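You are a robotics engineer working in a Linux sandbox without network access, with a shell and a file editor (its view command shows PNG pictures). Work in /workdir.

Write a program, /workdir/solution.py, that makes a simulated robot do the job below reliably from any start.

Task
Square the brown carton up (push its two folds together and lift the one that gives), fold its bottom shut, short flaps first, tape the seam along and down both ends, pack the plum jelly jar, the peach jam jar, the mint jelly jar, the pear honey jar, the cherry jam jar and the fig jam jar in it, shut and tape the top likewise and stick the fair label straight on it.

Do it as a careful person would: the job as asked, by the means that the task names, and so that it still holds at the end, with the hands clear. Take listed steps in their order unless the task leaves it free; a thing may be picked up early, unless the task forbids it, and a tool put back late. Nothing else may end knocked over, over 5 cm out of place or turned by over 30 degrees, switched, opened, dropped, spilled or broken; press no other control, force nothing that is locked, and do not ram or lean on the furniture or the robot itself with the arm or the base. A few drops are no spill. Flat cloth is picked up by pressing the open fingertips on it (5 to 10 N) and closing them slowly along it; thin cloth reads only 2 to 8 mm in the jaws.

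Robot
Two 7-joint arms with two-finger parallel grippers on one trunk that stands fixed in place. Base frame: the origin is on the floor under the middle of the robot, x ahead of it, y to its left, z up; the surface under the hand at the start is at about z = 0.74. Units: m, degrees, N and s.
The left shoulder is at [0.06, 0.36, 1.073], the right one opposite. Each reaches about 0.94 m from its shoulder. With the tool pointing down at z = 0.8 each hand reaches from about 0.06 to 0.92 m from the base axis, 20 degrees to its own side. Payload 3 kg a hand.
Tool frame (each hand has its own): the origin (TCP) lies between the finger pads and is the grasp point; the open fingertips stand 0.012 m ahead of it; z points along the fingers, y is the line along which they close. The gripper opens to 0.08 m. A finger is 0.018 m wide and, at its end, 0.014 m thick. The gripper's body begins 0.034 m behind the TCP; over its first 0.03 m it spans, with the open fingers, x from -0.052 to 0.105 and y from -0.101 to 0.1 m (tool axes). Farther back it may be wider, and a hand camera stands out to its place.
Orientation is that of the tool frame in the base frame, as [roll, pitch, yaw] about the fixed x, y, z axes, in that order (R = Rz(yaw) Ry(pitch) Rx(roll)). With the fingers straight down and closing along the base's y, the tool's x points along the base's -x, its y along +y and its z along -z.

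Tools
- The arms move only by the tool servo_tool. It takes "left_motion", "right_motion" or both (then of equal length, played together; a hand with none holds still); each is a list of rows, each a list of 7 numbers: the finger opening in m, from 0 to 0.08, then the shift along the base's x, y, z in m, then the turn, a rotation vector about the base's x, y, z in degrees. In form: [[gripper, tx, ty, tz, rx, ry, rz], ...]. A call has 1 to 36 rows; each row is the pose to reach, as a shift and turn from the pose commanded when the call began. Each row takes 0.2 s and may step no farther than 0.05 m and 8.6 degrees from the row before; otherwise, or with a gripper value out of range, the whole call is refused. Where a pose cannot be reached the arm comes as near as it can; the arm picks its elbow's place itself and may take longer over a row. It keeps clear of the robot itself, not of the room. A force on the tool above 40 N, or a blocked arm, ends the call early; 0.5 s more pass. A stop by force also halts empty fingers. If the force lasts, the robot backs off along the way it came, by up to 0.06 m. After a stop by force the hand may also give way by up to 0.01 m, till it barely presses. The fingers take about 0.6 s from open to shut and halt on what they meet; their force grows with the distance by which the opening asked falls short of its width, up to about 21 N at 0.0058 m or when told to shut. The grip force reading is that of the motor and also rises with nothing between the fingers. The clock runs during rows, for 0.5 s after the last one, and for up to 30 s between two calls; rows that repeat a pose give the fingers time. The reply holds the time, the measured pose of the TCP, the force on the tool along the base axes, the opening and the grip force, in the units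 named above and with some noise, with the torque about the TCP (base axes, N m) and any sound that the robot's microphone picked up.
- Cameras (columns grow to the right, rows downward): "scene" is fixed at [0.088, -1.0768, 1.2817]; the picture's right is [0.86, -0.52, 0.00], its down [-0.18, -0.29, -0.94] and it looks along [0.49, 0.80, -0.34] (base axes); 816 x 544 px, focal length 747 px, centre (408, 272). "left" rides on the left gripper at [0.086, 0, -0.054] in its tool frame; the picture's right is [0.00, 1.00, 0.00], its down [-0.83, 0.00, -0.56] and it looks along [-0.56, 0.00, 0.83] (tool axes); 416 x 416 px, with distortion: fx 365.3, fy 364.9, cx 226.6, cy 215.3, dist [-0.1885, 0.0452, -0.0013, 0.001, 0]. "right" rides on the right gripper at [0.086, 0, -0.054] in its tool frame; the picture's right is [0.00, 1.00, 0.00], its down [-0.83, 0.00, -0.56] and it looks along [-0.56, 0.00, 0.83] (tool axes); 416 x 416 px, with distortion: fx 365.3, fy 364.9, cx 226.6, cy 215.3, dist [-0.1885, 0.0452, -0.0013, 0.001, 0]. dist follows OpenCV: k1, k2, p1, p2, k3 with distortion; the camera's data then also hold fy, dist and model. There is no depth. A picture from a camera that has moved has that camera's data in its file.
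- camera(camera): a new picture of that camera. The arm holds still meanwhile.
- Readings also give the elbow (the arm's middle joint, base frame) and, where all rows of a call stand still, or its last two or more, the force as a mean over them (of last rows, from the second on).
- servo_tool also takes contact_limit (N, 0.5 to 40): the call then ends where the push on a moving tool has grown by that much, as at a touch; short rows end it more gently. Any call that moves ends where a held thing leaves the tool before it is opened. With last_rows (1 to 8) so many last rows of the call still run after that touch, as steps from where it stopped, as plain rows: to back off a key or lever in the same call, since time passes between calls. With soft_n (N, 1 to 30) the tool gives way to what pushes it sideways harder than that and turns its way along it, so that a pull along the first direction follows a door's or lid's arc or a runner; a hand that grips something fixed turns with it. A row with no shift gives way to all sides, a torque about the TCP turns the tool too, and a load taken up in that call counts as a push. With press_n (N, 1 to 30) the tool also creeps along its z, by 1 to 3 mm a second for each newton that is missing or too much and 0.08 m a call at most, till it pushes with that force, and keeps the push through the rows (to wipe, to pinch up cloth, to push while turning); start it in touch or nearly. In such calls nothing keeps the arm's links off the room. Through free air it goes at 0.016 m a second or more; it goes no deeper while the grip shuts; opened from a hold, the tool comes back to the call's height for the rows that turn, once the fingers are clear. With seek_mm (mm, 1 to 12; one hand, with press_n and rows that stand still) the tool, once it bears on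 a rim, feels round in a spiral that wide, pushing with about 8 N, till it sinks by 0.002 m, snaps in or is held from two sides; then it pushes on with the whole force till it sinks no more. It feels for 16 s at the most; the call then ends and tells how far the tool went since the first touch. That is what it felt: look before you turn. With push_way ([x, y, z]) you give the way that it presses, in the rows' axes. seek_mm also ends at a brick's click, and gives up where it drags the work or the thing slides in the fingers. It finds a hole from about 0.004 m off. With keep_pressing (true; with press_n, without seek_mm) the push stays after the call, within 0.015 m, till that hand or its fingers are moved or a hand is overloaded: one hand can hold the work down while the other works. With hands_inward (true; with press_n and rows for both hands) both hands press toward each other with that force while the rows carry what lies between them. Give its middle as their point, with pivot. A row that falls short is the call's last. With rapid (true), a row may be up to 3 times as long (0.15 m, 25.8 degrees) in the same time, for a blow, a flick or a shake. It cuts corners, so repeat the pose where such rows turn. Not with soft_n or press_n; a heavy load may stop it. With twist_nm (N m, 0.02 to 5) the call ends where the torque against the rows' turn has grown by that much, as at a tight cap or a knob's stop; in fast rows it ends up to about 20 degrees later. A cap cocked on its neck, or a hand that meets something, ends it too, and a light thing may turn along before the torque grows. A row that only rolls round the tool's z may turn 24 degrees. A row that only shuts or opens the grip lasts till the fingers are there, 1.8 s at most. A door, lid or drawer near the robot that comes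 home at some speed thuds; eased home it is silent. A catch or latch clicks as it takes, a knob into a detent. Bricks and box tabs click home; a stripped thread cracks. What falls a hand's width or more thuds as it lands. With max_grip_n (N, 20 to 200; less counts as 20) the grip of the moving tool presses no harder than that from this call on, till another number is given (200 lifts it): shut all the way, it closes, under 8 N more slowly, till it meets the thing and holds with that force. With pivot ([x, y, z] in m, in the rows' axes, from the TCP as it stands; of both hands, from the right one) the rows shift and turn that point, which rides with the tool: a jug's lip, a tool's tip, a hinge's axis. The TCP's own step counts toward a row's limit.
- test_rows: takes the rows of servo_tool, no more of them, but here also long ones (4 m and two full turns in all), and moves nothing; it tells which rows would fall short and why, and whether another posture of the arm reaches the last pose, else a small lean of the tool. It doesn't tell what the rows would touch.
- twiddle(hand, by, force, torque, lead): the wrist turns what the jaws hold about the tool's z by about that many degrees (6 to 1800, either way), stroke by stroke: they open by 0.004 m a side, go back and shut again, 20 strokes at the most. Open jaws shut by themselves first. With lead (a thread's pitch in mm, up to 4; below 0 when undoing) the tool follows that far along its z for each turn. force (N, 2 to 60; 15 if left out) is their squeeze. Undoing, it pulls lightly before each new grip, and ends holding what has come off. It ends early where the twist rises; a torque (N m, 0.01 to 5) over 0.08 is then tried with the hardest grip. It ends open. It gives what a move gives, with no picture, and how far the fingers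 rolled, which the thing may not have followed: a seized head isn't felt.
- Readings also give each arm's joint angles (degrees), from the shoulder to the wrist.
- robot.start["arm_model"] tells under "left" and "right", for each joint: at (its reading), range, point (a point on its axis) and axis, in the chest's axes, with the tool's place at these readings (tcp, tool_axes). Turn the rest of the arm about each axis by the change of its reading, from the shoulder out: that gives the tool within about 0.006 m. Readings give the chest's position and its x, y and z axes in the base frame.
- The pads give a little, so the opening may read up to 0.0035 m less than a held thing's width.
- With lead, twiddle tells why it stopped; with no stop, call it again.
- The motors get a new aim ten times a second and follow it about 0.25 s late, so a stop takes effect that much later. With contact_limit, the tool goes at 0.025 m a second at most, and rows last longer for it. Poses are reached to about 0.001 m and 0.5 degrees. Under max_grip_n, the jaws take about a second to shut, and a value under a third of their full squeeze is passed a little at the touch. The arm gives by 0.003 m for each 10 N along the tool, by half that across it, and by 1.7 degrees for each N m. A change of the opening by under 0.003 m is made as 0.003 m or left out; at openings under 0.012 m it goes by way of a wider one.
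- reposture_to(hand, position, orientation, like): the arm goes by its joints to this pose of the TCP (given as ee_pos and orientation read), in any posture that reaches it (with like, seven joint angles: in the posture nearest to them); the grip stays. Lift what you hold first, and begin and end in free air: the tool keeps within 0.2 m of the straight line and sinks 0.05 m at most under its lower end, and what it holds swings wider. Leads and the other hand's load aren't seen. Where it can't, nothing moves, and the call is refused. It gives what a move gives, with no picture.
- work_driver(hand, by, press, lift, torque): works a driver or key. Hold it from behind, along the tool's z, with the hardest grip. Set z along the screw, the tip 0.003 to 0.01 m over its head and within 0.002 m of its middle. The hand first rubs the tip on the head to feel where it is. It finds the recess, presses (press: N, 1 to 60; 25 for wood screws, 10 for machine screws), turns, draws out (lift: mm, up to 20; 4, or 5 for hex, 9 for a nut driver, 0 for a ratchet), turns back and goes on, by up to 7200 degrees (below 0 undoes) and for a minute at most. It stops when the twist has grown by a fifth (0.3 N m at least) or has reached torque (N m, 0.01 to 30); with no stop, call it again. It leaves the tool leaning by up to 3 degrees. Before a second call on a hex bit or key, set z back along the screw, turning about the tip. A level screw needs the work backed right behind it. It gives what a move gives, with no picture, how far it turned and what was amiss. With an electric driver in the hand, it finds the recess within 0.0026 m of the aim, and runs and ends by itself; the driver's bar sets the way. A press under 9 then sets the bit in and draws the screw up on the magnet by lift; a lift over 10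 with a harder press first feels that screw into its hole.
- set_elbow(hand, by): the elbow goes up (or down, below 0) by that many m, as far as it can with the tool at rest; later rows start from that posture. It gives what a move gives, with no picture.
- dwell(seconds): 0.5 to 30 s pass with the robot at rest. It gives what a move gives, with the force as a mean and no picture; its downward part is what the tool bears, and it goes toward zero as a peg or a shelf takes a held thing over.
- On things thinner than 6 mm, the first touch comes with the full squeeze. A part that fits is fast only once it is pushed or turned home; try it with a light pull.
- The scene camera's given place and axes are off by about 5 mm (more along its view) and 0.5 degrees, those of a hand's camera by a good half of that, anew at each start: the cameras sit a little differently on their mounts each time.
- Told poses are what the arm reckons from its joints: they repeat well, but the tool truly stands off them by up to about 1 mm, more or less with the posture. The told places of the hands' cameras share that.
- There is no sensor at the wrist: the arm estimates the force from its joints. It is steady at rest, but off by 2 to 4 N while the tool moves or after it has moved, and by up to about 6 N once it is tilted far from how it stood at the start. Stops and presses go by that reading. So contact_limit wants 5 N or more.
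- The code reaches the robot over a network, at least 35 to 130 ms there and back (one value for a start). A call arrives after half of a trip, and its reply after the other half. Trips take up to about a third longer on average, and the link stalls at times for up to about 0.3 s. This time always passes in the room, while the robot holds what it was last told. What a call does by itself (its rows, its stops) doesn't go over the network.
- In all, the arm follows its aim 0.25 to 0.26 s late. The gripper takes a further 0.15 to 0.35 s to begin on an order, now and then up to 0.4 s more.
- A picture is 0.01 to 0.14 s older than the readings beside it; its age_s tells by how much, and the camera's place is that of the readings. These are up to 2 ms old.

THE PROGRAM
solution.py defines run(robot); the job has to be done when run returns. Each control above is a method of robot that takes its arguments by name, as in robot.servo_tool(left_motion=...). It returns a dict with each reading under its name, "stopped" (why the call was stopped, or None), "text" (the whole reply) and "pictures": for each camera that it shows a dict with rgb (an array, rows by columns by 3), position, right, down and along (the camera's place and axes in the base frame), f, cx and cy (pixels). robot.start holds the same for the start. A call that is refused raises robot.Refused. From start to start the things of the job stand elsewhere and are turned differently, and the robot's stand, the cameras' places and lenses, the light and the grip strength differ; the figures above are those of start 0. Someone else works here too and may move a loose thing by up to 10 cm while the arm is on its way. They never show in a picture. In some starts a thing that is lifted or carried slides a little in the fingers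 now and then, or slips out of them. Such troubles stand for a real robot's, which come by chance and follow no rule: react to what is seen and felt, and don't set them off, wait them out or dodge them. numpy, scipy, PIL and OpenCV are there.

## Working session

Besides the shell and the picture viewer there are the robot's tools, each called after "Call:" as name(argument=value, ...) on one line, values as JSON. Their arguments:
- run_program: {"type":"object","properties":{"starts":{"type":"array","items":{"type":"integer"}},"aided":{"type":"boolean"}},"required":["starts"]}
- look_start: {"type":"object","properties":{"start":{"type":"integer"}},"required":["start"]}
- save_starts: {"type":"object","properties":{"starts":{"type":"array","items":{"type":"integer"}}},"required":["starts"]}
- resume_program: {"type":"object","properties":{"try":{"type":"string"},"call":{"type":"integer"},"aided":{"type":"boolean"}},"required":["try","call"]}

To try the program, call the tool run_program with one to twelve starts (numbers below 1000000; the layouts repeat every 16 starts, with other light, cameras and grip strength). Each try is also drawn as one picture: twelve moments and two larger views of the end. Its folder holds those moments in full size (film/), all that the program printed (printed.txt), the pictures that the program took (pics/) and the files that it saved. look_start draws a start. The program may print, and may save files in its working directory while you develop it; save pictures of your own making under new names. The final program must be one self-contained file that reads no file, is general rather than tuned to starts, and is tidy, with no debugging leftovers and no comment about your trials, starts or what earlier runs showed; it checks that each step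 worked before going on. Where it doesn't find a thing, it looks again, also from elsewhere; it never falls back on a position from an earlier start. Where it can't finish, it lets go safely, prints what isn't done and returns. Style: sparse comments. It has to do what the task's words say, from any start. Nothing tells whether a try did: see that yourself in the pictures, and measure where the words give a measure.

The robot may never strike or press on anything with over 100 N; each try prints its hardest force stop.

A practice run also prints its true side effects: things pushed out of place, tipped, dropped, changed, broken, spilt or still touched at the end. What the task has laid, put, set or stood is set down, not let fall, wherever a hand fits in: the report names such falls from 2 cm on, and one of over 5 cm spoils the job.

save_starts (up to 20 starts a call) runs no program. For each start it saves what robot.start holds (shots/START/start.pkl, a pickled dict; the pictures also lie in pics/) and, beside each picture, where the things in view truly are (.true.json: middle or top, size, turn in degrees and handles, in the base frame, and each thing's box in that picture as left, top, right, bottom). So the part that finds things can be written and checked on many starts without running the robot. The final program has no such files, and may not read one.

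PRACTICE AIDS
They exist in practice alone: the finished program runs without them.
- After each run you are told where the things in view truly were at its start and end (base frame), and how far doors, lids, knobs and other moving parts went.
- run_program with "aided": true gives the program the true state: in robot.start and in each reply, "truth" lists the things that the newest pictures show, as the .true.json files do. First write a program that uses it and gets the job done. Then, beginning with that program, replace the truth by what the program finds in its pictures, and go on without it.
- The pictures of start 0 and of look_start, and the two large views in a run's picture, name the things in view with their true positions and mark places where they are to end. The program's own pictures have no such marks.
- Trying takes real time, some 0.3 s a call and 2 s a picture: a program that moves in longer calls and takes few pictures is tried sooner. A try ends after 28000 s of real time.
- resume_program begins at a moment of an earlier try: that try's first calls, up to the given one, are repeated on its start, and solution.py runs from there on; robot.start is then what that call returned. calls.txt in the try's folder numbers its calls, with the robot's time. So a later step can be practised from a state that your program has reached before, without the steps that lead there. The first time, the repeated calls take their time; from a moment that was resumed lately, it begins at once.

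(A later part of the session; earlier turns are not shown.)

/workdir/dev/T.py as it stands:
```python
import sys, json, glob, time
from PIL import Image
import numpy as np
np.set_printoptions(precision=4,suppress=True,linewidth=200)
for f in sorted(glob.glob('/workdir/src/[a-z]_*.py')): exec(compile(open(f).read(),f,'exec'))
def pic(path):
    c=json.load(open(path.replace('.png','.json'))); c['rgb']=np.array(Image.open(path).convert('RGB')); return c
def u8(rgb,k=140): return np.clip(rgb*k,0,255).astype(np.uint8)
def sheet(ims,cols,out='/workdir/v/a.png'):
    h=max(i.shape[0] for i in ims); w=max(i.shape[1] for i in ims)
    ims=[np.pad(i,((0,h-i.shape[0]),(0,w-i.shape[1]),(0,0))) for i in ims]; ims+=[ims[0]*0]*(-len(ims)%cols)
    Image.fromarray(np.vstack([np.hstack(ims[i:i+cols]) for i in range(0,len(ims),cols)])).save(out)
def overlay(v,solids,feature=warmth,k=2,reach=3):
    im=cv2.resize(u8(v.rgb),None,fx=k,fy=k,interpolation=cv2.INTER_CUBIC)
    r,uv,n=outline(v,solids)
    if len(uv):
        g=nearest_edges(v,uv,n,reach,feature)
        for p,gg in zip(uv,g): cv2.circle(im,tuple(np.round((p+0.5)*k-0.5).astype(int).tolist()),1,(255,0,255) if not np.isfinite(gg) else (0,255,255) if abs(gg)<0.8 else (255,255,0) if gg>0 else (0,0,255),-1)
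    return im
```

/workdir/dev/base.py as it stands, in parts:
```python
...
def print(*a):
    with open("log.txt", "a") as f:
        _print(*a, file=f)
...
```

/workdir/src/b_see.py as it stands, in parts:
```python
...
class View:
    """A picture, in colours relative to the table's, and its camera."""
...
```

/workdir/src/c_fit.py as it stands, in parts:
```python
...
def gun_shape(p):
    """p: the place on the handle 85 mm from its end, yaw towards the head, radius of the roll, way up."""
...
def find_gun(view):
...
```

Call:
run_program(starts=[224,225,226,227,228,229,230,231,232,233])

```text
start 224: the program ran to its end; ended at 884 s after 455 calls; force stops 0; side effects: none; picture: runs/099_start224/film.png
truly, at the start (base frame, m): brown carton middle [0.719, 0.002, 0.742], turned -93.0 degrees; plum jelly jar middle [0.672, 0.185, 0.772], turned -42.0 degrees; brown carton inside top [0.679, 0.004, 0.816], turned -93.0 degrees; peach jam jar middle [0.769, 0.168, 0.772], turned -33.0 degrees; mint jelly jar middle [0.875, 0.124, 0.772], turned -79.0 degrees; pear honey jar middle [0.666, -0.368, 0.772], turned -82.0 degrees; cherry jam jar middle [0.765, -0.308, 0.772], turned -82.0 degrees; fig jam jar middle [0.758, -0.384, 0.772], turned -98.0 degrees; fair label middle [0.89, 0.277, 0.815], turned -66.0 degrees; brown carton right bottom flap middle [0.632, -0.172, 0.744], turned to -0.0 degrees (shut 90.0, open 0.0); brown carton back bottom flap middle [0.63, -0.139, 0.751], turned to 0.0 degrees (shut 90.0, open 0.0); brown carton back wall middle [0.712, -0.143, 0.751], turned to 178.0 degrees (shut 90.0, open 0.0); brown carton left bottom flap middle [0.642, 0.038, 0.748], turned to 0.0 degrees (shut 90.0, open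 0.0); brown carton front bottom flap middle [0.636, 0.006, 0.742], turned to 0.0 degrees (shut 90.0, open 0.0); brown carton back top flap middle [0.795, -0.147, 0.751], turned to 0.0 degrees (shut 90.0, open 0.0); brown carton left wall middle [0.72, 0.035, 0.748], turned to 2.0 degrees (shut 90.0, open 0.0)
truly, at the end (base frame, m): brown carton middle [0.667, -0.17, 0.787], turned 172.0 degrees; fair label middle [0.672, -0.128, 0.835], turned -98.0 degrees; red tape gun middle [0.731, -0.516, 0.769], turned -7.0 degrees; brown carton front top flap middle [0.673, -0.133, 0.833], turned to 90.2 degrees (shut 90.0, open 0.0)
truly, parts that move: brown carton right bottom flap turns from 90 (shut) to 0 (open) degrees: -0 at the start, -0 to 154.1 on the way, 89.7 at the end; brown carton back bottom flap turns from 90 (shut) to 0 (open) degrees: 0 at the start, -5.8 to 90.4 on the way, 90 at the end; brown carton back wall turns from 90 (shut) to 0 (open) degrees: 178 at the start, 45 to 178 on the way, 92.6 at the end; brown carton left bottom flap turns from 90 (shut) to 0 (open) degrees: 0 at the start, 0 to 154.3 on the way, 89.7 at the end; brown carton front bottom flap turns from 90 (shut) to 0 (open) degrees: 0 at the start, -1.4 to 90.4 on the way, 90 at the end; brown carton back top flap turns from 90 (shut) to 0 (open) degrees: 0 at the start, -114.5 to 90.3 on the way, 90.2 at the end; brown carton left wall turns from 90 (shut) to 0 (open) degrees: 2 at the start, 2 to 92 on the way, 87.4 at the end; brown carton left top flap turns from 90 (shut) to 0 (open) degrees: 0 at the start, -104.6 to 96.8 on the way, 89.9 at the end

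start 225: the program ran to its end; ended at 912 s after 492 calls; force stops 0; side effects: none; picture: runs/099_start225/film.png
truly, at the start (base frame, m): brown carton middle [0.713, -0.048, 0.742], turned -100.0 degrees; plum jelly jar middle [0.63, 0.162, 0.772], turned -56.0 degrees; brown carton inside top [0.674, -0.041, 0.816], turned -100.0 degrees; peach jam jar middle [0.731, 0.165, 0.772], turned -32.0 degrees; mint jelly jar middle [0.911, 0.106, 0.772], turned -48.0 degrees; pear honey jar middle [0.666, -0.329, 0.772], turned -147.0 degrees; cherry jam jar middle [0.75, -0.342, 0.772], turned -90.0 degrees; fig jam jar middle [0.853, -0.341, 0.772], turned -105.0 degrees; fair label middle [0.645, 0.315, 0.815], turned -107.0 degrees; brown carton back bottom flap middle [0.606, -0.176, 0.751], turned to 0.0 degrees (shut 90.0, open 0.0); brown carton right bottom flap middle [0.605, -0.209, 0.744], turned to -0.0 degrees (shut 90.0, open 0.0); label feeder middle [0.677, 0.305, 0.777], turned -107.0 degrees; brown carton back wall middle [0.688, -0.19, 0.751], turned to 178.0 degrees (shut 90.0, open 0.0); brown carton left bottom flap middle [0.641, -0.002, 0.748], turned to 0.0 degrees (shut 90.0, open 0.0); brown carton back top flap middle [0.769, -0.205, 0.751], turned to 0.0 degrees (shut 90.0, open 0.0); brown carton front bottom flap middle [0.631, -0.034, 0.742], turned to 0.0 degrees (shut 90.0, open 0.0)
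truly, at the end (base frame, m): brown carton middle [0.679, -0.177, 0.787], turned 172.0 degrees; fair label middle [0.645, 0.315, 0.815], turned -107.0 degrees; label feeder middle [0.677, 0.305, 0.777], turned -107.0 degrees; brown carton front top flap middle [0.684, -0.14, 0.833], turned to 90.3 degrees (shut 90.0, open 0.0)
truly, parts that move: brown carton back bottom flap turns from 90 (shut) to 0 (open) degrees: 0 at the start, -5.6 to 90.4 on the way, 90 at the end; brown carton right bottom flap turns from 90 (shut) to 0 (open) degrees: -0 at the start, -0 to 155.6 on the way, 89.7 at the end; brown carton back wall turns from 90 (shut) to 0 (open) degrees: 178 at the start, 45 to 178 on the way, 92.6 at the end; brown carton left bottom flap turns from 90 (shut) to 0 (open) degrees: 0 at the start, 0 to 156.4 on the way, 89.7 at the end; brown carton back top flap turns from 90 (shut) to 0 (open) degrees: 0 at the start, -114.4 to 90.3 on the way, 90.3 at the end; brown carton front bottom flap turns from 90 (shut) to 0 (open) degrees: 0 at the start, -1.5 to 90.4 on the way, 90.1 at the end; brown carton left wall turns from 90 (shut) to 0 (open) degrees: 2 at the start, 2 to 91.9 on the way, 87.4 at the end; brown carton left top flap turns from 90 (shut) to 0 (open) degrees: 0 at the start, -108.4 to 96.9 on the way, 89.9 at the end
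Trouble in taping the top: stopped in row 15 (right hand): the held thing left the tool; the commanded pose is now the measured one
Trouble in taping the top: right hand out of reach, approached as far as the arm can: row 3 (row 3: the arm is stretched; short by 0.024 m and 5.0 degrees)
Trouble in taping the top: right hand out of reach, approached as far as the arm can: row 10 (row 10: the arm is stretched; short by 0.024 m and 3.0 degrees)
Trouble in taping the top: right hand out of reach, approached as far as the arm can: row 10 (row 10: the arm is stretched; short by 0.027 m and 3.0 degrees)
Trouble in taping the top: right hand out of reach, approached as far as the arm can: row 10 (row 10: the arm is stretched; short by 0.025 m and 3.0 degrees)
Not done: taping the top, sticking the label on

start 226: the program ran to its end; ended at 907 s after 495 calls; force stops 0; side effects: none; picture: runs/099_start226/film.png
truly, at the start (base frame, m): brown carton middle [0.685, -0.031, 0.742], turned -81.0 degrees; plum jelly jar middle [0.648, 0.153, 0.772], turned -34.0 degrees; brown carton inside top [0.646, -0.037, 0.816], turned -81.0 degrees; peach jam jar middle [0.764, 0.15, 0.772], turned -50.0 degrees; mint jelly jar middle [0.853, 0.153, 0.772], turned -96.0 degrees; pear honey jar middle [0.644, -0.349, 0.772], turned -134.0 degrees; cherry jam jar middle [0.747, -0.308, 0.772], turned -104.0 degrees; fig jam jar middle [0.859, -0.342, 0.772], turned -105.0 degrees; fair label middle [0.7, 0.273, 0.815], turned -69.0 degrees; brown carton right bottom flap middle [0.635, -0.218, 0.744], turned to -0.0 degrees (shut 90.0, open 0.0); brown carton back bottom flap middle [0.626, -0.187, 0.751], turned to 0.0 degrees (shut 90.0, open 0.0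); label feeder middle [0.731, 0.285, 0.777], turned -69.0 degrees; brown carton back wall middle [0.708, -0.174, 0.751], turned to 178.0 degrees (shut 90.0, open 0.0); brown carton back top flap middle [0.79, -0.161, 0.751], turned to 0.0 degrees (shut 90.0, open 0.0); brown carton front bottom flap middle [0.604, -0.044, 0.742], turned to 0.0 degrees (shut 90.0, open 0.0); red tape gun middle [0.815, -0.485, 0.769], turned 4.0 degrees
truly, at the end (base frame, m): brown carton middle [0.665, -0.171, 0.787], turned 172.0 degrees; fair label middle [0.668, -0.131, 0.835], turned -99.0 degrees; label feeder middle [0.731, 0.285, 0.777], turned -69.0 degrees; brown carton front top flap middle [0.67, -0.134, 0.833], turned to 90.2 degrees (shut 90.0, open 0.0); red tape gun middle [0.817, -0.486, 0.769], turned 4.0 degrees
truly, parts that move: brown carton right bottom flap turns from 90 (shut) to 0 (open) degrees: -0 at the start, -0 to 153.4 on the way, 89.7 at the end; brown carton back bottom flap turns from 90 (shut) to 0 (open) degrees: 0 at the start, -5.8 to 90.4 on the way, 90 at the end; brown carton back wall turns from 90 (shut) to 0 (open) degrees: 178 at the start, 45 to 178 on the way, 92.5 at the end; brown carton back top flap turns from 90 (shut) to 0 (open) degrees: 0 at the start, -114.4 to 90.3 on the way, 90.2 at the end; brown carton front bottom flap turns from 90 (shut) to 0 (open) degrees: 0 at the start, -1.5 to 90.4 on the way, 90 at the end; brown carton left bottom flap turns from 90 (shut) to 0 (open) degrees: 0 at the start, 0 to 155.9 on the way, 89.7 at the end; brown carton left wall turns from 90 (shut) to 0 (open) degrees: 2 at the start, 2 to 91.9 on the way, 87.5 at the end; brown carton left top flap turns from 90 (shut) to 0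 (open) degrees: 0 at the start, -104.7 to 96.4 on the way, 89.9 at the end
Trouble in packing the jars: something is in the way

start 227: the program ran to its end; ended at 877 s after 453 calls; force stops 0; side effects: none; picture: runs/099_start227/film.png
truly, at the start (base frame, m): brown carton middle [0.739, -0.021, 0.742], turned -103.0 degrees; plum jelly jar middle [0.649, 0.18, 0.772], turned -40.0 degrees; brown carton inside top [0.701, -0.012, 0.816], turned -103.0 degrees; peach jam jar middle [0.764, 0.143, 0.772], turned -53.0 degrees; mint jelly jar middle [0.873, 0.166, 0.772], turned -63.0 degrees; pear honey jar middle [0.631, -0.362, 0.772], turned -118.0 degrees; cherry jam jar middle [0.754, -0.315, 0.772], turned -97.0 degrees; fig jam jar middle [0.876, -0.304, 0.772], turned -99.0 degrees; fair label middle [0.773, 0.3, 0.815], turned -62.0 degrees; brown carton right bottom flap middle [0.622, -0.176, 0.744], turned to -0.0 degrees (shut 90.0, open 0.0); brown carton left bottom flap middle [0.67, 0.028, 0.748], turned to 0.0 degrees (shut 90.0, open 0.0); brown carton back bottom flap middle [0.626, -0.143, 0.751], turned to 0.0 degrees (shut 90.0, open 0.0); brown carton front bottom flap middle [0.659, -0.002, 0.742], turned to 0.0 degrees (shut 90.0, open 0.0); brown carton right wall middle [0.699, -0.194, 0.744], turned to 2.0 degrees (shut 90.0, open 0.0); brown carton back wall middle [0.706, -0.162, 0.751], turned to 178.0 degrees (shut 90.0, open 0.0); label feeder middle [0.802, 0.315, 0.777], turned -62.0 degrees
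truly, at the end (base frame, m): brown carton middle [0.664, -0.171, 0.787], turned 171.0 degrees; fair label middle [0.666, -0.131, 0.835], turned -99.0 degrees; label feeder middle [0.802, 0.315, 0.777], turned -62.0 degrees; brown carton front top flap middle [0.67, -0.134, 0.833], turned to 90.2 degrees (shut 90.0, open 0.0); red tape gun middle [0.822, -0.504, 0.769], turned -10.0 degrees
truly, parts that move: brown carton right bottom flap turns from 90 (shut) to 0 (open) degrees: -0 at the start, -0 to 155.4 on the way, 89.7 at the end; brown carton left bottom flap turns from 90 (shut) to 0 (open) degrees: 0 at the start, 0 to 152.9 on the way, 89.7 at the end; brown carton back bottom flap turns from 90 (shut) to 0 (open) degrees: 0 at the start, -5.5 to 90.4 on the way, 90 at the end; brown carton front bottom flap turns from 90 (shut) to 0 (open) degrees: 0 at the start, -1.5 to 90.4 on the way, 90.1 at the end; brown carton right wall turns from 90 (shut) to 0 (open) degrees: 2 at the start, 2 to 135 on the way, 87.3 at the end; brown carton back wall turns from 90 (shut) to 0 (open) degrees: 178 at the start, 45 to 178 on the way, 92.7 at the end; brown carton left wall turns from 90 (shut) to 0 (open) degrees: 2 at the start, 2 to 91.9 on the way, 87.3 at the end; brown carton left top flap turns from 90 (shut) to 0 (open) degrees: 0 at the start, -103.8 to 96.4 on the way, 89.9 at the end

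start 228: the program ran to its end; ended at 871 s after 453 calls; force stops 0; side effects: none; picture: runs/099_start228/film.png
truly, at the start (base frame, m): brown carton middle [0.756, -0.047, 0.742], turned -83.0 degrees; plum jelly jar middle [0.643, 0.131, 0.772], turned -72.0 degrees; brown carton inside top [0.717, -0.052, 0.816], turned -83.0 degrees; peach jam jar middle [0.735, 0.136, 0.772], turned -49.0 degrees; mint jelly jar middle [0.846, 0.132, 0.772], turned -64.0 degrees; pear honey jar middle [0.632, -0.333, 0.772], turned -85.0 degrees; cherry jam jar middle [0.734, -0.338, 0.772], turned -129.0 degrees; fig jam jar middle [0.84, -0.372, 0.772], turned -98.0 degrees; fair label middle [0.774, 0.278, 0.815], turned -71.0 degrees; brown carton left bottom flap middle [0.674, -0.025, 0.748], turned to 0.0 degrees (shut 90.0, open 0.0); brown carton right bottom flap middle [0.7, -0.233, 0.744], turned to -0.0 degrees (shut 90.0, open 0.0); brown carton back bottom flap middle [0.692, -0.201, 0.751], turned to 0.0 degrees (shut 90.0, open 0.0); brown carton front bottom flap middle [0.674, -0.058, 0.742], turned to 0.0 degrees (shut 90.0, open 0.0); label feeder middle [0.805, 0.289, 0.777], turned -71.0 degrees; brown carton left wall middle [0.752, -0.015, 0.748], turned to 2.0 degrees (shut 90.0, open 0.0); brown carton back wall middle [0.774, -0.191, 0.751], turned to 178.0 degrees (shut 90.0, open 0.0)
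truly, at the end (base frame, m): brown carton middle [0.664, -0.17, 0.787], turned 172.0 degrees; fair label middle [0.666, -0.13, 0.835], turned -98.0 degrees; red tape gun middle [0.759, -0.496, 0.769], turned 0.0 degrees; label feeder middle [0.805, 0.289, 0.777], turned -71.0 degrees; brown carton front top flap middle [0.669, -0.133, 0.833], turned to 90.2 degrees (shut 90.0, open 0.0)
truly, parts that move: brown carton left bottom flap turns from 90 (shut) to 0 (open) degrees: 0 at the start, 0 to 156.4 on the way, 89.7 at the end; brown carton right bottom flap turns from 90 (shut) to 0 (open) degrees: -0 at the start, -0.1 to 154.3 on the way, 89.7 at the end; brown carton back bottom flap turns from 90 (shut) to 0 (open) degrees: 0 at the start, -6.4 to 90.4 on the way, 90 at the end; brown carton front bottom flap turns from 90 (shut) to 0 (open) degrees: 0 at the start, -1.5 to 90.4 on the way, 90 at the end; brown carton left wall turns from 90 (shut) to 0 (open) degrees: 2 at the start, 2 to 91.9 on the way, 87.4 at the end; brown carton back wall turns from 90 (shut) to 0 (open) degrees: 178 at the start, 45 to 178 on the way, 92.6 at the end; brown carton left top flap turns from 90 (shut) to 0 (open) degrees: 0 at the start, -102.6 to 96.9 on the way, 89.9 at the end; brown carton front top flap turns from 90 (shut) to 0 (open) degrees: 0 at the start, -113.6 to 90.3 on the way, 90.2 at the end

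start 229: the program ran to its end; ended at 480 s after 284 calls; force stops 0; side effects: none; picture: runs/099_start229/film.png
truly, at the start (base frame, m): brown carton middle [0.68, -0.084, 0.742], turned -64.0 degrees; plum jelly jar middle [0.613, 0.165, 0.772], turned -62.0 degrees; brown carton inside top [0.645, -0.101, 0.816], turned -64.0 degrees; peach jam jar middle [0.698, 0.151, 0.772], turned -18.0 degrees; mint jelly jar middle [0.903, 0.121, 0.772], turned -97.0 degrees; pear honey jar middle [0.609, -0.306, 0.772], turned -130.0 degrees; cherry jam jar middle [0.739, -0.365, 0.772], turned -91.0 degrees; fig jam jar middle [0.857, -0.365, 0.772], turned -139.0 degrees; fair label middle [0.878, 0.289, 0.815], turned -111.0 degrees; brown carton back bottom flap middle [0.669, -0.25, 0.751], turned to 0.0 degrees (shut 90.0, open 0.0); brown carton front bottom flap middle [0.606, -0.119, 0.742], turned to 0.0 degrees (shut 90.0, open 0.0); brown carton right bottom flap middle [0.686, -0.278, 0.744], turned to -0.0 degrees (shut 90.0, open 0.0); brown carton left bottom flap middle [0.595, -0.088, 0.748], turned to 0.0 degrees (shut 90.0, open 0.0); brown carton back wall middle [0.743, -0.214, 0.751], turned to 178.0 degrees (shut 90.0, open 0.0); brown carton right wall middle [0.757, -0.244, 0.744], turned to 2.0 degrees (shut 90.0, open 0.0); brown carton left wall middle [0.666, -0.054, 0.748], turned to 2.0 degrees (shut 90.0, open 0.0)
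truly, at the end (base frame, m): brown carton middle [0.636, -0.168, 0.859], turned -10.0 degrees; plum jelly jar middle [0.763, 0.521, 0.772], turned -47.0 degrees; peach jam jar middle [0.682, 0.521, 0.772], turned -3.0 degrees; mint jelly jar middle [0.603, 0.521, 0.772], turned -97.0 degrees; pear honey jar middle [0.743, -0.719, 0.772], turned -129.0 degrees; cherry jam jar middle [0.668, -0.719, 0.772], turned -91.0 degrees; fig jam jar middle [0.592, -0.72, 0.772], turned -139.0 degrees; fair label middle [0.878, 0.289, 0.815], turned -111.0 degrees; brown carton front bottom flap middle [0.641, -0.139, 0.927], turned to 53.3 degrees (shut 90.0, open 0.0); brown carton left bottom flap middle [0.582, -0.085, 0.899], turned to 92.9 degrees (shut 90.0, open 0.0); brown carton back bottom flap middle [0.662, -0.052, 0.927], turned to 53.3 degrees (shut 90.0, open 0.0); brown carton right bottom flap middle [0.72, -0.105, 0.899], turned to 92.7 degrees (shut 90.0, open 0.0); red tape gun middle [0.819, -0.589, 0.786], turned 5.0 degrees; brown carton back wall middle [0.667, -0.023, 0.859], turned to 92.7 degrees (shut 90.0, open 0.0); brown carton front top flap middle [0.636, -0.167, 0.776], turned to 1.0 degrees (shut 90.0, open 0.0); brown carton left wall middle [0.546, -0.077, 0.859], turned to 87.3 degrees (shut 90.0, open 0.0)
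truly, parts that move: brown carton back bottom flap turns from 90 (shut) to 0 (open) degrees: 0 at the start, -5.7 to 90.4 on the way, 53.3 at the end; brown carton front bottom flap turns from 90 (shut) to 0 (open) degrees: 0 at the start, -1.5 to 90.4 on the way, 53.3 at the end; brown carton right bottom flap turns from 90 (shut) to 0 (open) degrees: -0 at the start, -0 to 154.1 on the way, 92.7 at the end; brown carton left bottom flap turns from 90 (shut) to 0 (open) degrees: 0 at the start, 0 to 154.1 on the way, 92.9 at the end; brown carton back wall turns from 90 (shut) to 0 (open) degrees: 178 at the start, 45 to 178 on the way, 92.7 at the end; brown carton right wall turns from 90 (shut) to 0 (open) degrees: 2 at the start, 2 to 135 on the way, 87.3 at the end; brown carton left wall turns from 90 (shut) to 0 (open) degrees: 2 at the start, 2 to 91.9 on the way, 87.3 at the end; brown carton left top flap turns from 90 (shut) to 0 (open) degrees: 0 at the start, 0 to 0.3 on the way, 0.2 at the end
Trouble in taping the bottom: stopped in row 6 (right hand): the held thing left the tool; the commanded pose is now the measured one
Trouble in taping the bottom: right hand out of reach, approached as far as the arm can: row 3 (row 3: the arm is stretched; short by 0.022 m and 2.0 degrees)
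Trouble in taping the bottom: right hand out of reach, approached as far as the arm can: row 2 (row 2: the arm is stretched; short by 0.016 m and 0.0 degrees)
Trouble in taping the bottom: right hand out of reach, approached as far as the arm can: row 2 (row 2: the arm is stretched; short by 0.018 m and 0.0 degrees)
Trouble in taping the bottom: right hand out of reach, approached as far as the arm can: row 2 (row 2: the arm is stretched; short by 0.018 m and 0.0 degrees)
Not done: taping the bottom, turning the carton over, opening the top, packing the jars, shutting the top, taping the top, sticking the label on

start 230: the program ran to its end; ended at 1004 s after 544 calls; force stops 0; side effects: none; picture: runs/099_start230/film.png
truly, at the start (base frame, m): brown carton middle [0.735, -0.015, 0.742], turned -110.0 degrees; plum jelly jar middle [0.659, 0.165, 0.772], turned -35.0 degrees; brown carton inside top [0.698, -0.001, 0.816], turned -110.0 degrees; peach jam jar middle [0.758, 0.156, 0.772], turned -46.0 degrees; mint jelly jar middle [0.859, 0.127, 0.772], turned -89.0 degrees; pear honey jar middle [0.667, -0.365, 0.772], turned -140.0 degrees; cherry jam jar middle [0.748, -0.321, 0.772], turned -87.0 degrees; fig jam jar middle [0.861, -0.343, 0.772], turned -101.0 degrees; fair label middle [0.795, 0.289, 0.815], turned -72.0 degrees; brown carton right bottom flap middle [0.6, -0.154, 0.744], turned to -0.0 degrees (shut 90.0, open 0.0); brown carton back bottom flap middle [0.608, -0.122, 0.751], turned to 0.0 degrees (shut 90.0, open 0.0); brown carton right wall middle [0.674, -0.181, 0.744], turned to 2.0 degrees (shut 90.0, open 0.0); brown carton back wall middle [0.685, -0.151, 0.751], turned to 178.0 degrees (shut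 90.0, open 0.0); brown carton left bottom flap middle [0.673, 0.043, 0.748], turned to 0.0 degrees (shut 90.0, open 0.0); brown carton back top flap middle [0.763, -0.179, 0.751], turned to 0.0 degrees (shut 90.0, open 0.0); brown carton front bottom flap middle [0.658, 0.014, 0.742], turned to 0.0 degrees (shut 90.0, open 0.0)
truly, at the end (base frame, m): brown carton middle [0.666, -0.174, 0.787], turned 172.0 degrees; fair label middle [0.67, -0.134, 0.835], turned -98.0 degrees; label feeder middle [0.827, 0.3, 0.777], turned -72.0 degrees; brown carton front top flap middle [0.671, -0.137, 0.833], turned to 90.2 degrees (shut 90.0, open 0.0); red tape gun middle [0.824, -0.514, 0.769], turned -3.0 degrees
truly, parts that move: brown carton right bottom flap turns from 90 (shut) to 0 (open) degrees: -0 at the start, -0.2 to 154.4 on the way, 89.7 at the end; brown carton back bottom flap turns from 90 (shut) to 0 (open) degrees: 0 at the start, -6.3 to 90.4 on the way, 90 at the end; brown carton right wall turns from 90 (shut) to 0 (open) degrees: 2 at the start, 2 to 135 on the way, 87.4 at the end; brown carton back wall turns from 90 (shut) to 0 (open) degrees: 178 at the start, 45 to 178 on the way, 92.6 at the end; brown carton left bottom flap turns from 90 (shut) to 0 (open) degrees: 0 at the start, 0 to 153.9 on the way, 89.7 at the end; brown carton back top flap turns from 90 (shut) to 0 (open) degrees: 0 at the start, -114 to 90.3 on the way, 90.2 at the end; brown carton front bottom flap turns from 90 (shut) to 0 (open) degrees: 0 at the start, -1.5 to 90.3 on the way, 90 at the end; brown carton left wall turns from 90 (shut) to 0 (open) degrees: 2 at the start, 2 to 91.7 on the way, 87.4 at the end
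Trouble in packing the jars: stopped in row 4 (right hand): the held thing left the tool; the commanded pose is now the measured one
Trouble in taping the top: stopped in row 5 (right hand): the held thing left the tool; the commanded pose is now the measured one
Trouble in taping the top: stopped in row 5 (right hand): the held thing left the tool; the commanded pose is now the measured one

start 231: the program ran to its end; ended at 931 s after 490 calls; force stops 0; side effects: none; picture: runs/099_start231/film.png
truly, at the start (base frame, m): brown carton middle [0.726, -0.035, 0.742], turned -90.0 degrees; plum jelly jar middle [0.649, 0.133, 0.772], turned -65.0 degrees; brown carton inside top [0.686, -0.035, 0.816], turned -90.0 degrees; peach jam jar middle [0.741, 0.134, 0.772], turned -45.0 degrees; mint jelly jar middle [0.841, 0.15, 0.772], turned -67.0 degrees; pear honey jar middle [0.606, -0.353, 0.772], turned -117.0 degrees; cherry jam jar middle [0.748, -0.326, 0.772], turned -94.0 degrees; fig jam jar middle [0.886, -0.322, 0.772], turned -131.0 degrees; fair label middle [0.809, 0.292, 0.815], turned -66.0 degrees; brown carton right bottom flap middle [0.647, -0.212, 0.744], turned to -0.0 degrees (shut 90.0, open 0.0); brown carton back bottom flap middle [0.643, -0.18, 0.751], turned to 0.0 degrees (shut 90.0, open 0.0); brown carton right wall middle [0.726, -0.213, 0.744], turned to 2.0 degrees (shut 90.0, open 0.0); brown carton back wall middle [0.726, -0.18, 0.751], turned to 178.0 degrees (shut 90.0, open 0.0); brown carton back top flap middle [0.808, -0.18, 0.751], turned to 0.0 degrees (shut 90.0, open 0.0); brown carton front bottom flap middle [0.643, -0.035, 0.742], turned to 0.0 degrees (shut 90.0, open 0.0); brown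 carton left bottom flap middle [0.647, -0.002, 0.748], turned to 0.0 degrees (shut 90.0, open 0.0)
truly, at the end (base frame, m): brown carton middle [0.665, -0.174, 0.787], turned 172.0 degrees; fair label middle [0.809, 0.292, 0.815], turned -66.0 degrees; label feeder middle [0.839, 0.305, 0.777], turned -66.0 degrees; brown carton front top flap middle [0.67, -0.137, 0.833], turned to 90.3 degrees (shut 90.0, open 0.0)
truly, parts that move: brown carton right bottom flap turns from 90 (shut) to 0 (open) degrees: -0 at the start, -0 to 154.9 on the way, 89.7 at the end; brown carton back bottom flap turns from 90 (shut) to 0 (open) degrees: 0 at the start, -6.4 to 90.4 on the way, 90 at the end; brown carton right wall turns from 90 (shut) to 0 (open) degrees: 2 at the start, 2 to 135 on the way, 87.4 at the end; brown carton back wall turns from 90 (shut) to 0 (open) degrees: 178 at the start, 45 to 178 on the way, 92.6 at the end; brown carton back top flap turns from 90 (shut) to 0 (open) degrees: 0 at the start, -114.2 to 90.3 on the way, 90.3 at the end; brown carton front bottom flap turns from 90 (shut) to 0 (open) degrees: 0 at the start, -1.7 to 90.4 on the way, 90.1 at the end; brown carton left bottom flap turns from 90 (shut) to 0 (open) degrees: 0 at the start, 0 to 155.1 on the way, 89.7 at the end; brown carton left wall turns from 90 (shut) to 0 (open) degrees: 2 at the start, 2 to 91.9 on the way, 87.4 at the end
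Trouble in taping the top: stopped in row 17 (right hand): the held thing left the tool; the commanded pose is now the measured one
Trouble in taping the top: right hand out of reach, approached as far as the arm can: row 2 (row 2: the arm is stretched; short by 0.017 m and 3.0 degrees)
Trouble in taping the top: right hand out of reach, approached as far as the arm can: row 10 (row 10: the arm is stretched; short by 0.007 m and 0.0 degrees)
Trouble in taping the top: right hand out of reach, approached as far as the arm can: row 10 (row 10: the arm is stretched; short by 0.006 m and 0.0 degrees)
Trouble in taping the top: right hand out of reach, approached as far as the arm can: row 10 (row 10: the arm is stretched; short by 0.008 m and 0.0 degrees)
Not done: taping the top, sticking the label on

start 232: the program ran to its end; ended at 956 s after 517 calls; force stops 0; side effects: none; picture: runs/099_start232/film.png
truly, at the start (base frame, m): brown carton middle [0.712, -0.067, 0.742], turned -79.0 degrees; plum jelly jar middle [0.632, 0.163, 0.772], turned -55.0 degrees; brown carton inside top [0.673, -0.075, 0.816], turned -79.0 degrees; peach jam jar middle [0.744, 0.148, 0.772], turned -56.0 degrees; mint jelly jar middle [0.852, 0.136, 0.772], turned -85.0 degrees; pear honey jar middle [0.655, -0.356, 0.772], turned -138.0 degrees; cherry jam jar middle [0.755, -0.353, 0.772], turned -88.0 degrees; fig jam jar middle [0.898, -0.348, 0.772], turned -107.0 degrees; fair label middle [0.762, 0.269, 0.815], turned -70.0 degrees; brown carton right bottom flap middle [0.668, -0.256, 0.744], turned to -0.0 degrees (shut 90.0, open 0.0); brown carton back bottom flap middle [0.658, -0.225, 0.751], turned to 0.0 degrees (shut 90.0, open 0.0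); label feeder middle [0.793, 0.28, 0.777], turned -70.0 degrees; brown carton right wall middle [0.745, -0.242, 0.744], turned to 2.0 degrees (shut 90.0, open 0.0); brown carton back wall middle [0.739, -0.209, 0.751], turned to 178.0 degrees (shut 90.0, open 0.0); red tape gun middle [0.749, -0.523, 0.769], turned -16.0 degrees; brown carton front bottom flap middle [0.631, -0.083, 0.742], turned to 0.0 degrees (shut 90.0, open 0.0)
truly, at the end (base frame, m): brown carton middle [0.666, -0.172, 0.787], turned 172.0 degrees; fair label middle [0.668, -0.132, 0.835], turned -98.0 degrees; label feeder middle [0.793, 0.28, 0.777], turned -70.0 degrees; red tape gun middle [0.751, -0.522, 0.769], turned -16.0 degrees; brown carton front top flap middle [0.671, -0.135, 0.833], turned to 90.2 degrees (shut 90.0, open 0.0)
truly, parts that move: brown carton right bottom flap turns from 90 (shut) to 0 (open) degrees: -0 at the start, -0 to 151.7 on the way, 89.7 at the end; brown carton back bottom flap turns from 90 (shut) to 0 (open) degrees: 0 at the start, -6.7 to 90.4 on the way, 90 at the end; brown carton right wall turns from 90 (shut) to 0 (open) degrees: 2 at the start, 2 to 135 on the way, 87.4 at the end; brown carton back wall turns from 90 (shut) to 0 (open) degrees: 178 at the start, 45 to 178 on the way, 92.6 at the end; brown carton front bottom flap turns from 90 (shut) to 0 (open) degrees: 0 at the start, -1.5 to 90.4 on the way, 90 at the end; brown carton right top flap turns from 90 (shut) to 0 (open) degrees: -0 at the start, -109.5 to 96.2 on the way, 89.9 at the end; brown carton left wall turns from 90 (shut) to 0 (open) degrees: 2 at the start, 2 to 91.9 on the way, 87.4 at the end; brown carton left bottom flap turns from 90 (shut) to 0 (open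) degrees: 0 at the start, 0 to 154.1 on the way, 89.7 at the end
Trouble in packing the jars: a jar isn't where it was
Trouble in taping the top: stopped in row 5 (right hand): the held thing left the tool; the commanded pose is now the measured one

start 233: the program ran to its end; ended at 873 s after 460 calls; force stops 0; side effects: none; picture: runs/099_start233/film.png
truly, at the start (base frame, m): brown carton middle [0.75, -0.028, 0.742], turned -90.0 degrees; plum jelly jar middle [0.68, 0.143, 0.772], turned -65.0 degrees; brown carton inside top [0.71, -0.028, 0.816], turned -90.0 degrees; peach jam jar middle [0.766, 0.143, 0.772], turned -52.0 degrees; mint jelly jar middle [0.852, 0.143, 0.772], turned -74.0 degrees; pear honey jar middle [0.68, -0.343, 0.772], turned -120.0 degrees; cherry jam jar middle [0.766, -0.343, 0.772], turned -102.0 degrees; fig jam jar middle [0.852, -0.343, 0.772], turned -115.0 degrees; fair label middle [0.778, 0.27, 0.815], turned -90.0 degrees; brown carton right bottom flap middle [0.671, -0.205, 0.744], turned to -0.0 degrees (shut 90.0, open 0.0); brown carton back bottom flap middle [0.667, -0.173, 0.751], turned to 0.0 degrees (shut 90.0, open 0.0); brown carton right wall middle [0.75, -0.206, 0.744], turned to 2.0 degrees (shut 90.0, open 0.0); brown carton back wall middle [0.75, -0.173, 0.751], turned to 178.0 degrees (shut 90.0, open 0.0); label feeder middle [0.811, 0.27, 0.777], turned -90.0 degrees; brown carton left bottom flap middle [0.671, 0.005, 0.748], turned to 0.0 degrees (shut 90.0, open 0.0); brown carton front bottom flap middle [0.667, -0.028, 0.742], turned to 0.0 degrees (shut 90.0, open 0.0)
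truly, at the end (base frame, m): brown carton middle [0.665, -0.171, 0.787], turned 172.0 degrees; fair label middle [0.668, -0.131, 0.835], turned -98.0 degrees; red tape gun middle [0.77, -0.476, 0.769], turned -1.0 degrees; label feeder middle [0.811, 0.27, 0.777], turned -90.0 degrees; brown carton front top flap middle [0.67, -0.134, 0.833], turned to 90.2 degrees (shut 90.0, open 0.0)
truly, parts that move: brown carton right bottom flap turns from 90 (shut) to 0 (open) degrees: -0 at the start, -0 to 155.7 on the way, 89.7 at the end; brown carton back bottom flap turns from 90 (shut) to 0 (open) degrees: 0 at the start, -5 to 90.4 on the way, 90 at the end; brown carton right wall turns from 90 (shut) to 0 (open) degrees: 2 at the start, 2 to 135 on the way, 87.3 at the end; brown carton back wall turns from 90 (shut) to 0 (open) degrees: 178 at the start, 45 to 178 on the way, 92.6 at the end; brown carton left bottom flap turns from 90 (shut) to 0 (open) degrees: 0 at the start, 0 to 154.6 on the way, 89.7 at the end; brown carton front bottom flap turns from 90 (shut) to 0 (open) degrees: 0 at the start, -1.4 to 90.4 on the way, 90 at the end; brown carton back top flap turns from 90 (shut) to 0 (open) degrees: 0 at the start, -116 to 90.3 on the way, 90.2 at the end; brown carton left wall turns from 90 (shut) to 0 (open) degrees: 2 at the start, 2 to 91.9 on the way, 87.3 at the end
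```

```bash
cd /workdir && cat > dev/tgun99.py <<'E'
exec(open('/workdir/dev/T.py').read())
import os
num=lambda f:int(os.path.basename(f).split('_')[0])
ims=[]
for s in (225,229,231):
    fs=sorted(glob.glob(f'runs/099_start{s}/pics/*_right.png'),key=num); g=View(pic(fs[1])).gain
    k=0
    for f in fs[-12:]:
        c=pic(f); p=c['position']
        if p[1]>-0.3: continue
        v=View(c,g); r=find_gun(v); print(s,num(f),np.round(p,2),r)
        if r is not None and k<2: ims.append(overlay(v,gun_shape(r),k=1)); k+=1
    ims+= [ims[0]*0]*(2-k) if ims else []
    f=sorted(glob.glob(f'runs/099_start{s}/film/*.png'))[-1]; ims.append(cv2.resize(np.array(Image.open(f).convert('RGB')),(624,416)))
sheet(ims,3)
E
python dev/tgun99.py
```

```text
225 423 [ 0.53 -0.32  1.2 ] None
225 426 [ 0.53 -0.32  1.2 ] None
225 435 [ 0.71 -0.49  0.99] [  0.7563  -0.4983 -14.4215   0.0529   1.    ]
225 473 [ 0.53 -0.32  1.21] None
225 482 [ 0.71 -0.49  0.99] [ 0.81   -0.5546  9.2727  0.0529  1.    ]
225 494 [ 0.53 -0.32  1.2 ] None
225 513 [ 0.53 -0.32  1.21] None
225 531 [ 0.53 -0.32  1.21] None
229 208 [ 0.53 -0.32  1.28] None
229 217 [ 0.52 -0.32  1.28] None
229 220 [ 0.52 -0.32  1.28] None
229 229 [ 0.71 -0.5   0.99] [ 0.7683 -0.5062 -1.7887  0.0552  1.    ]
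229 245 [ 0.52 -0.32  1.28] None
229 254 [ 0.71 -0.51  0.99] [ 0.753  -0.5951  5.7573  0.0541  0.    ]
229 266 [ 0.52 -0.32  1.28] None
229 275 [ 0.7  -0.6   0.99] [ 0.752  -0.5934  4.5936  0.054   0.    ]
229 288 [ 0.51 -0.32  1.28] None
229 296 [ 0.7  -0.6   0.99] [ 0.7528 -0.5933  4.5873  0.0541  0.    ]
229 309 [ 0.51 -0.32  1.28] None
229 317 [ 0.7  -0.6   0.99] [ 0.7529 -0.5959  6.3398  0.0541  0.    ]
231 420 [ 0.52 -0.32  1.21] None
231 423 [ 0.52 -0.32  1.21] None
231 432 [ 0.73 -0.56  0.99] [ 0.7777 -0.5438 16.7743  0.0534  1.    ]
231 471 [ 0.52 -0.32  1.21] None
231 479 [ 0.73 -0.56  0.99] [ 0.834  -0.5829 36.2041  0.0534  1.    ]
231 491 [ 0.52 -0.32  1.21] None
231 510 [ 0.52 -0.32  1.21] None
231 529 [ 0.52 -0.32  1.21] None
```

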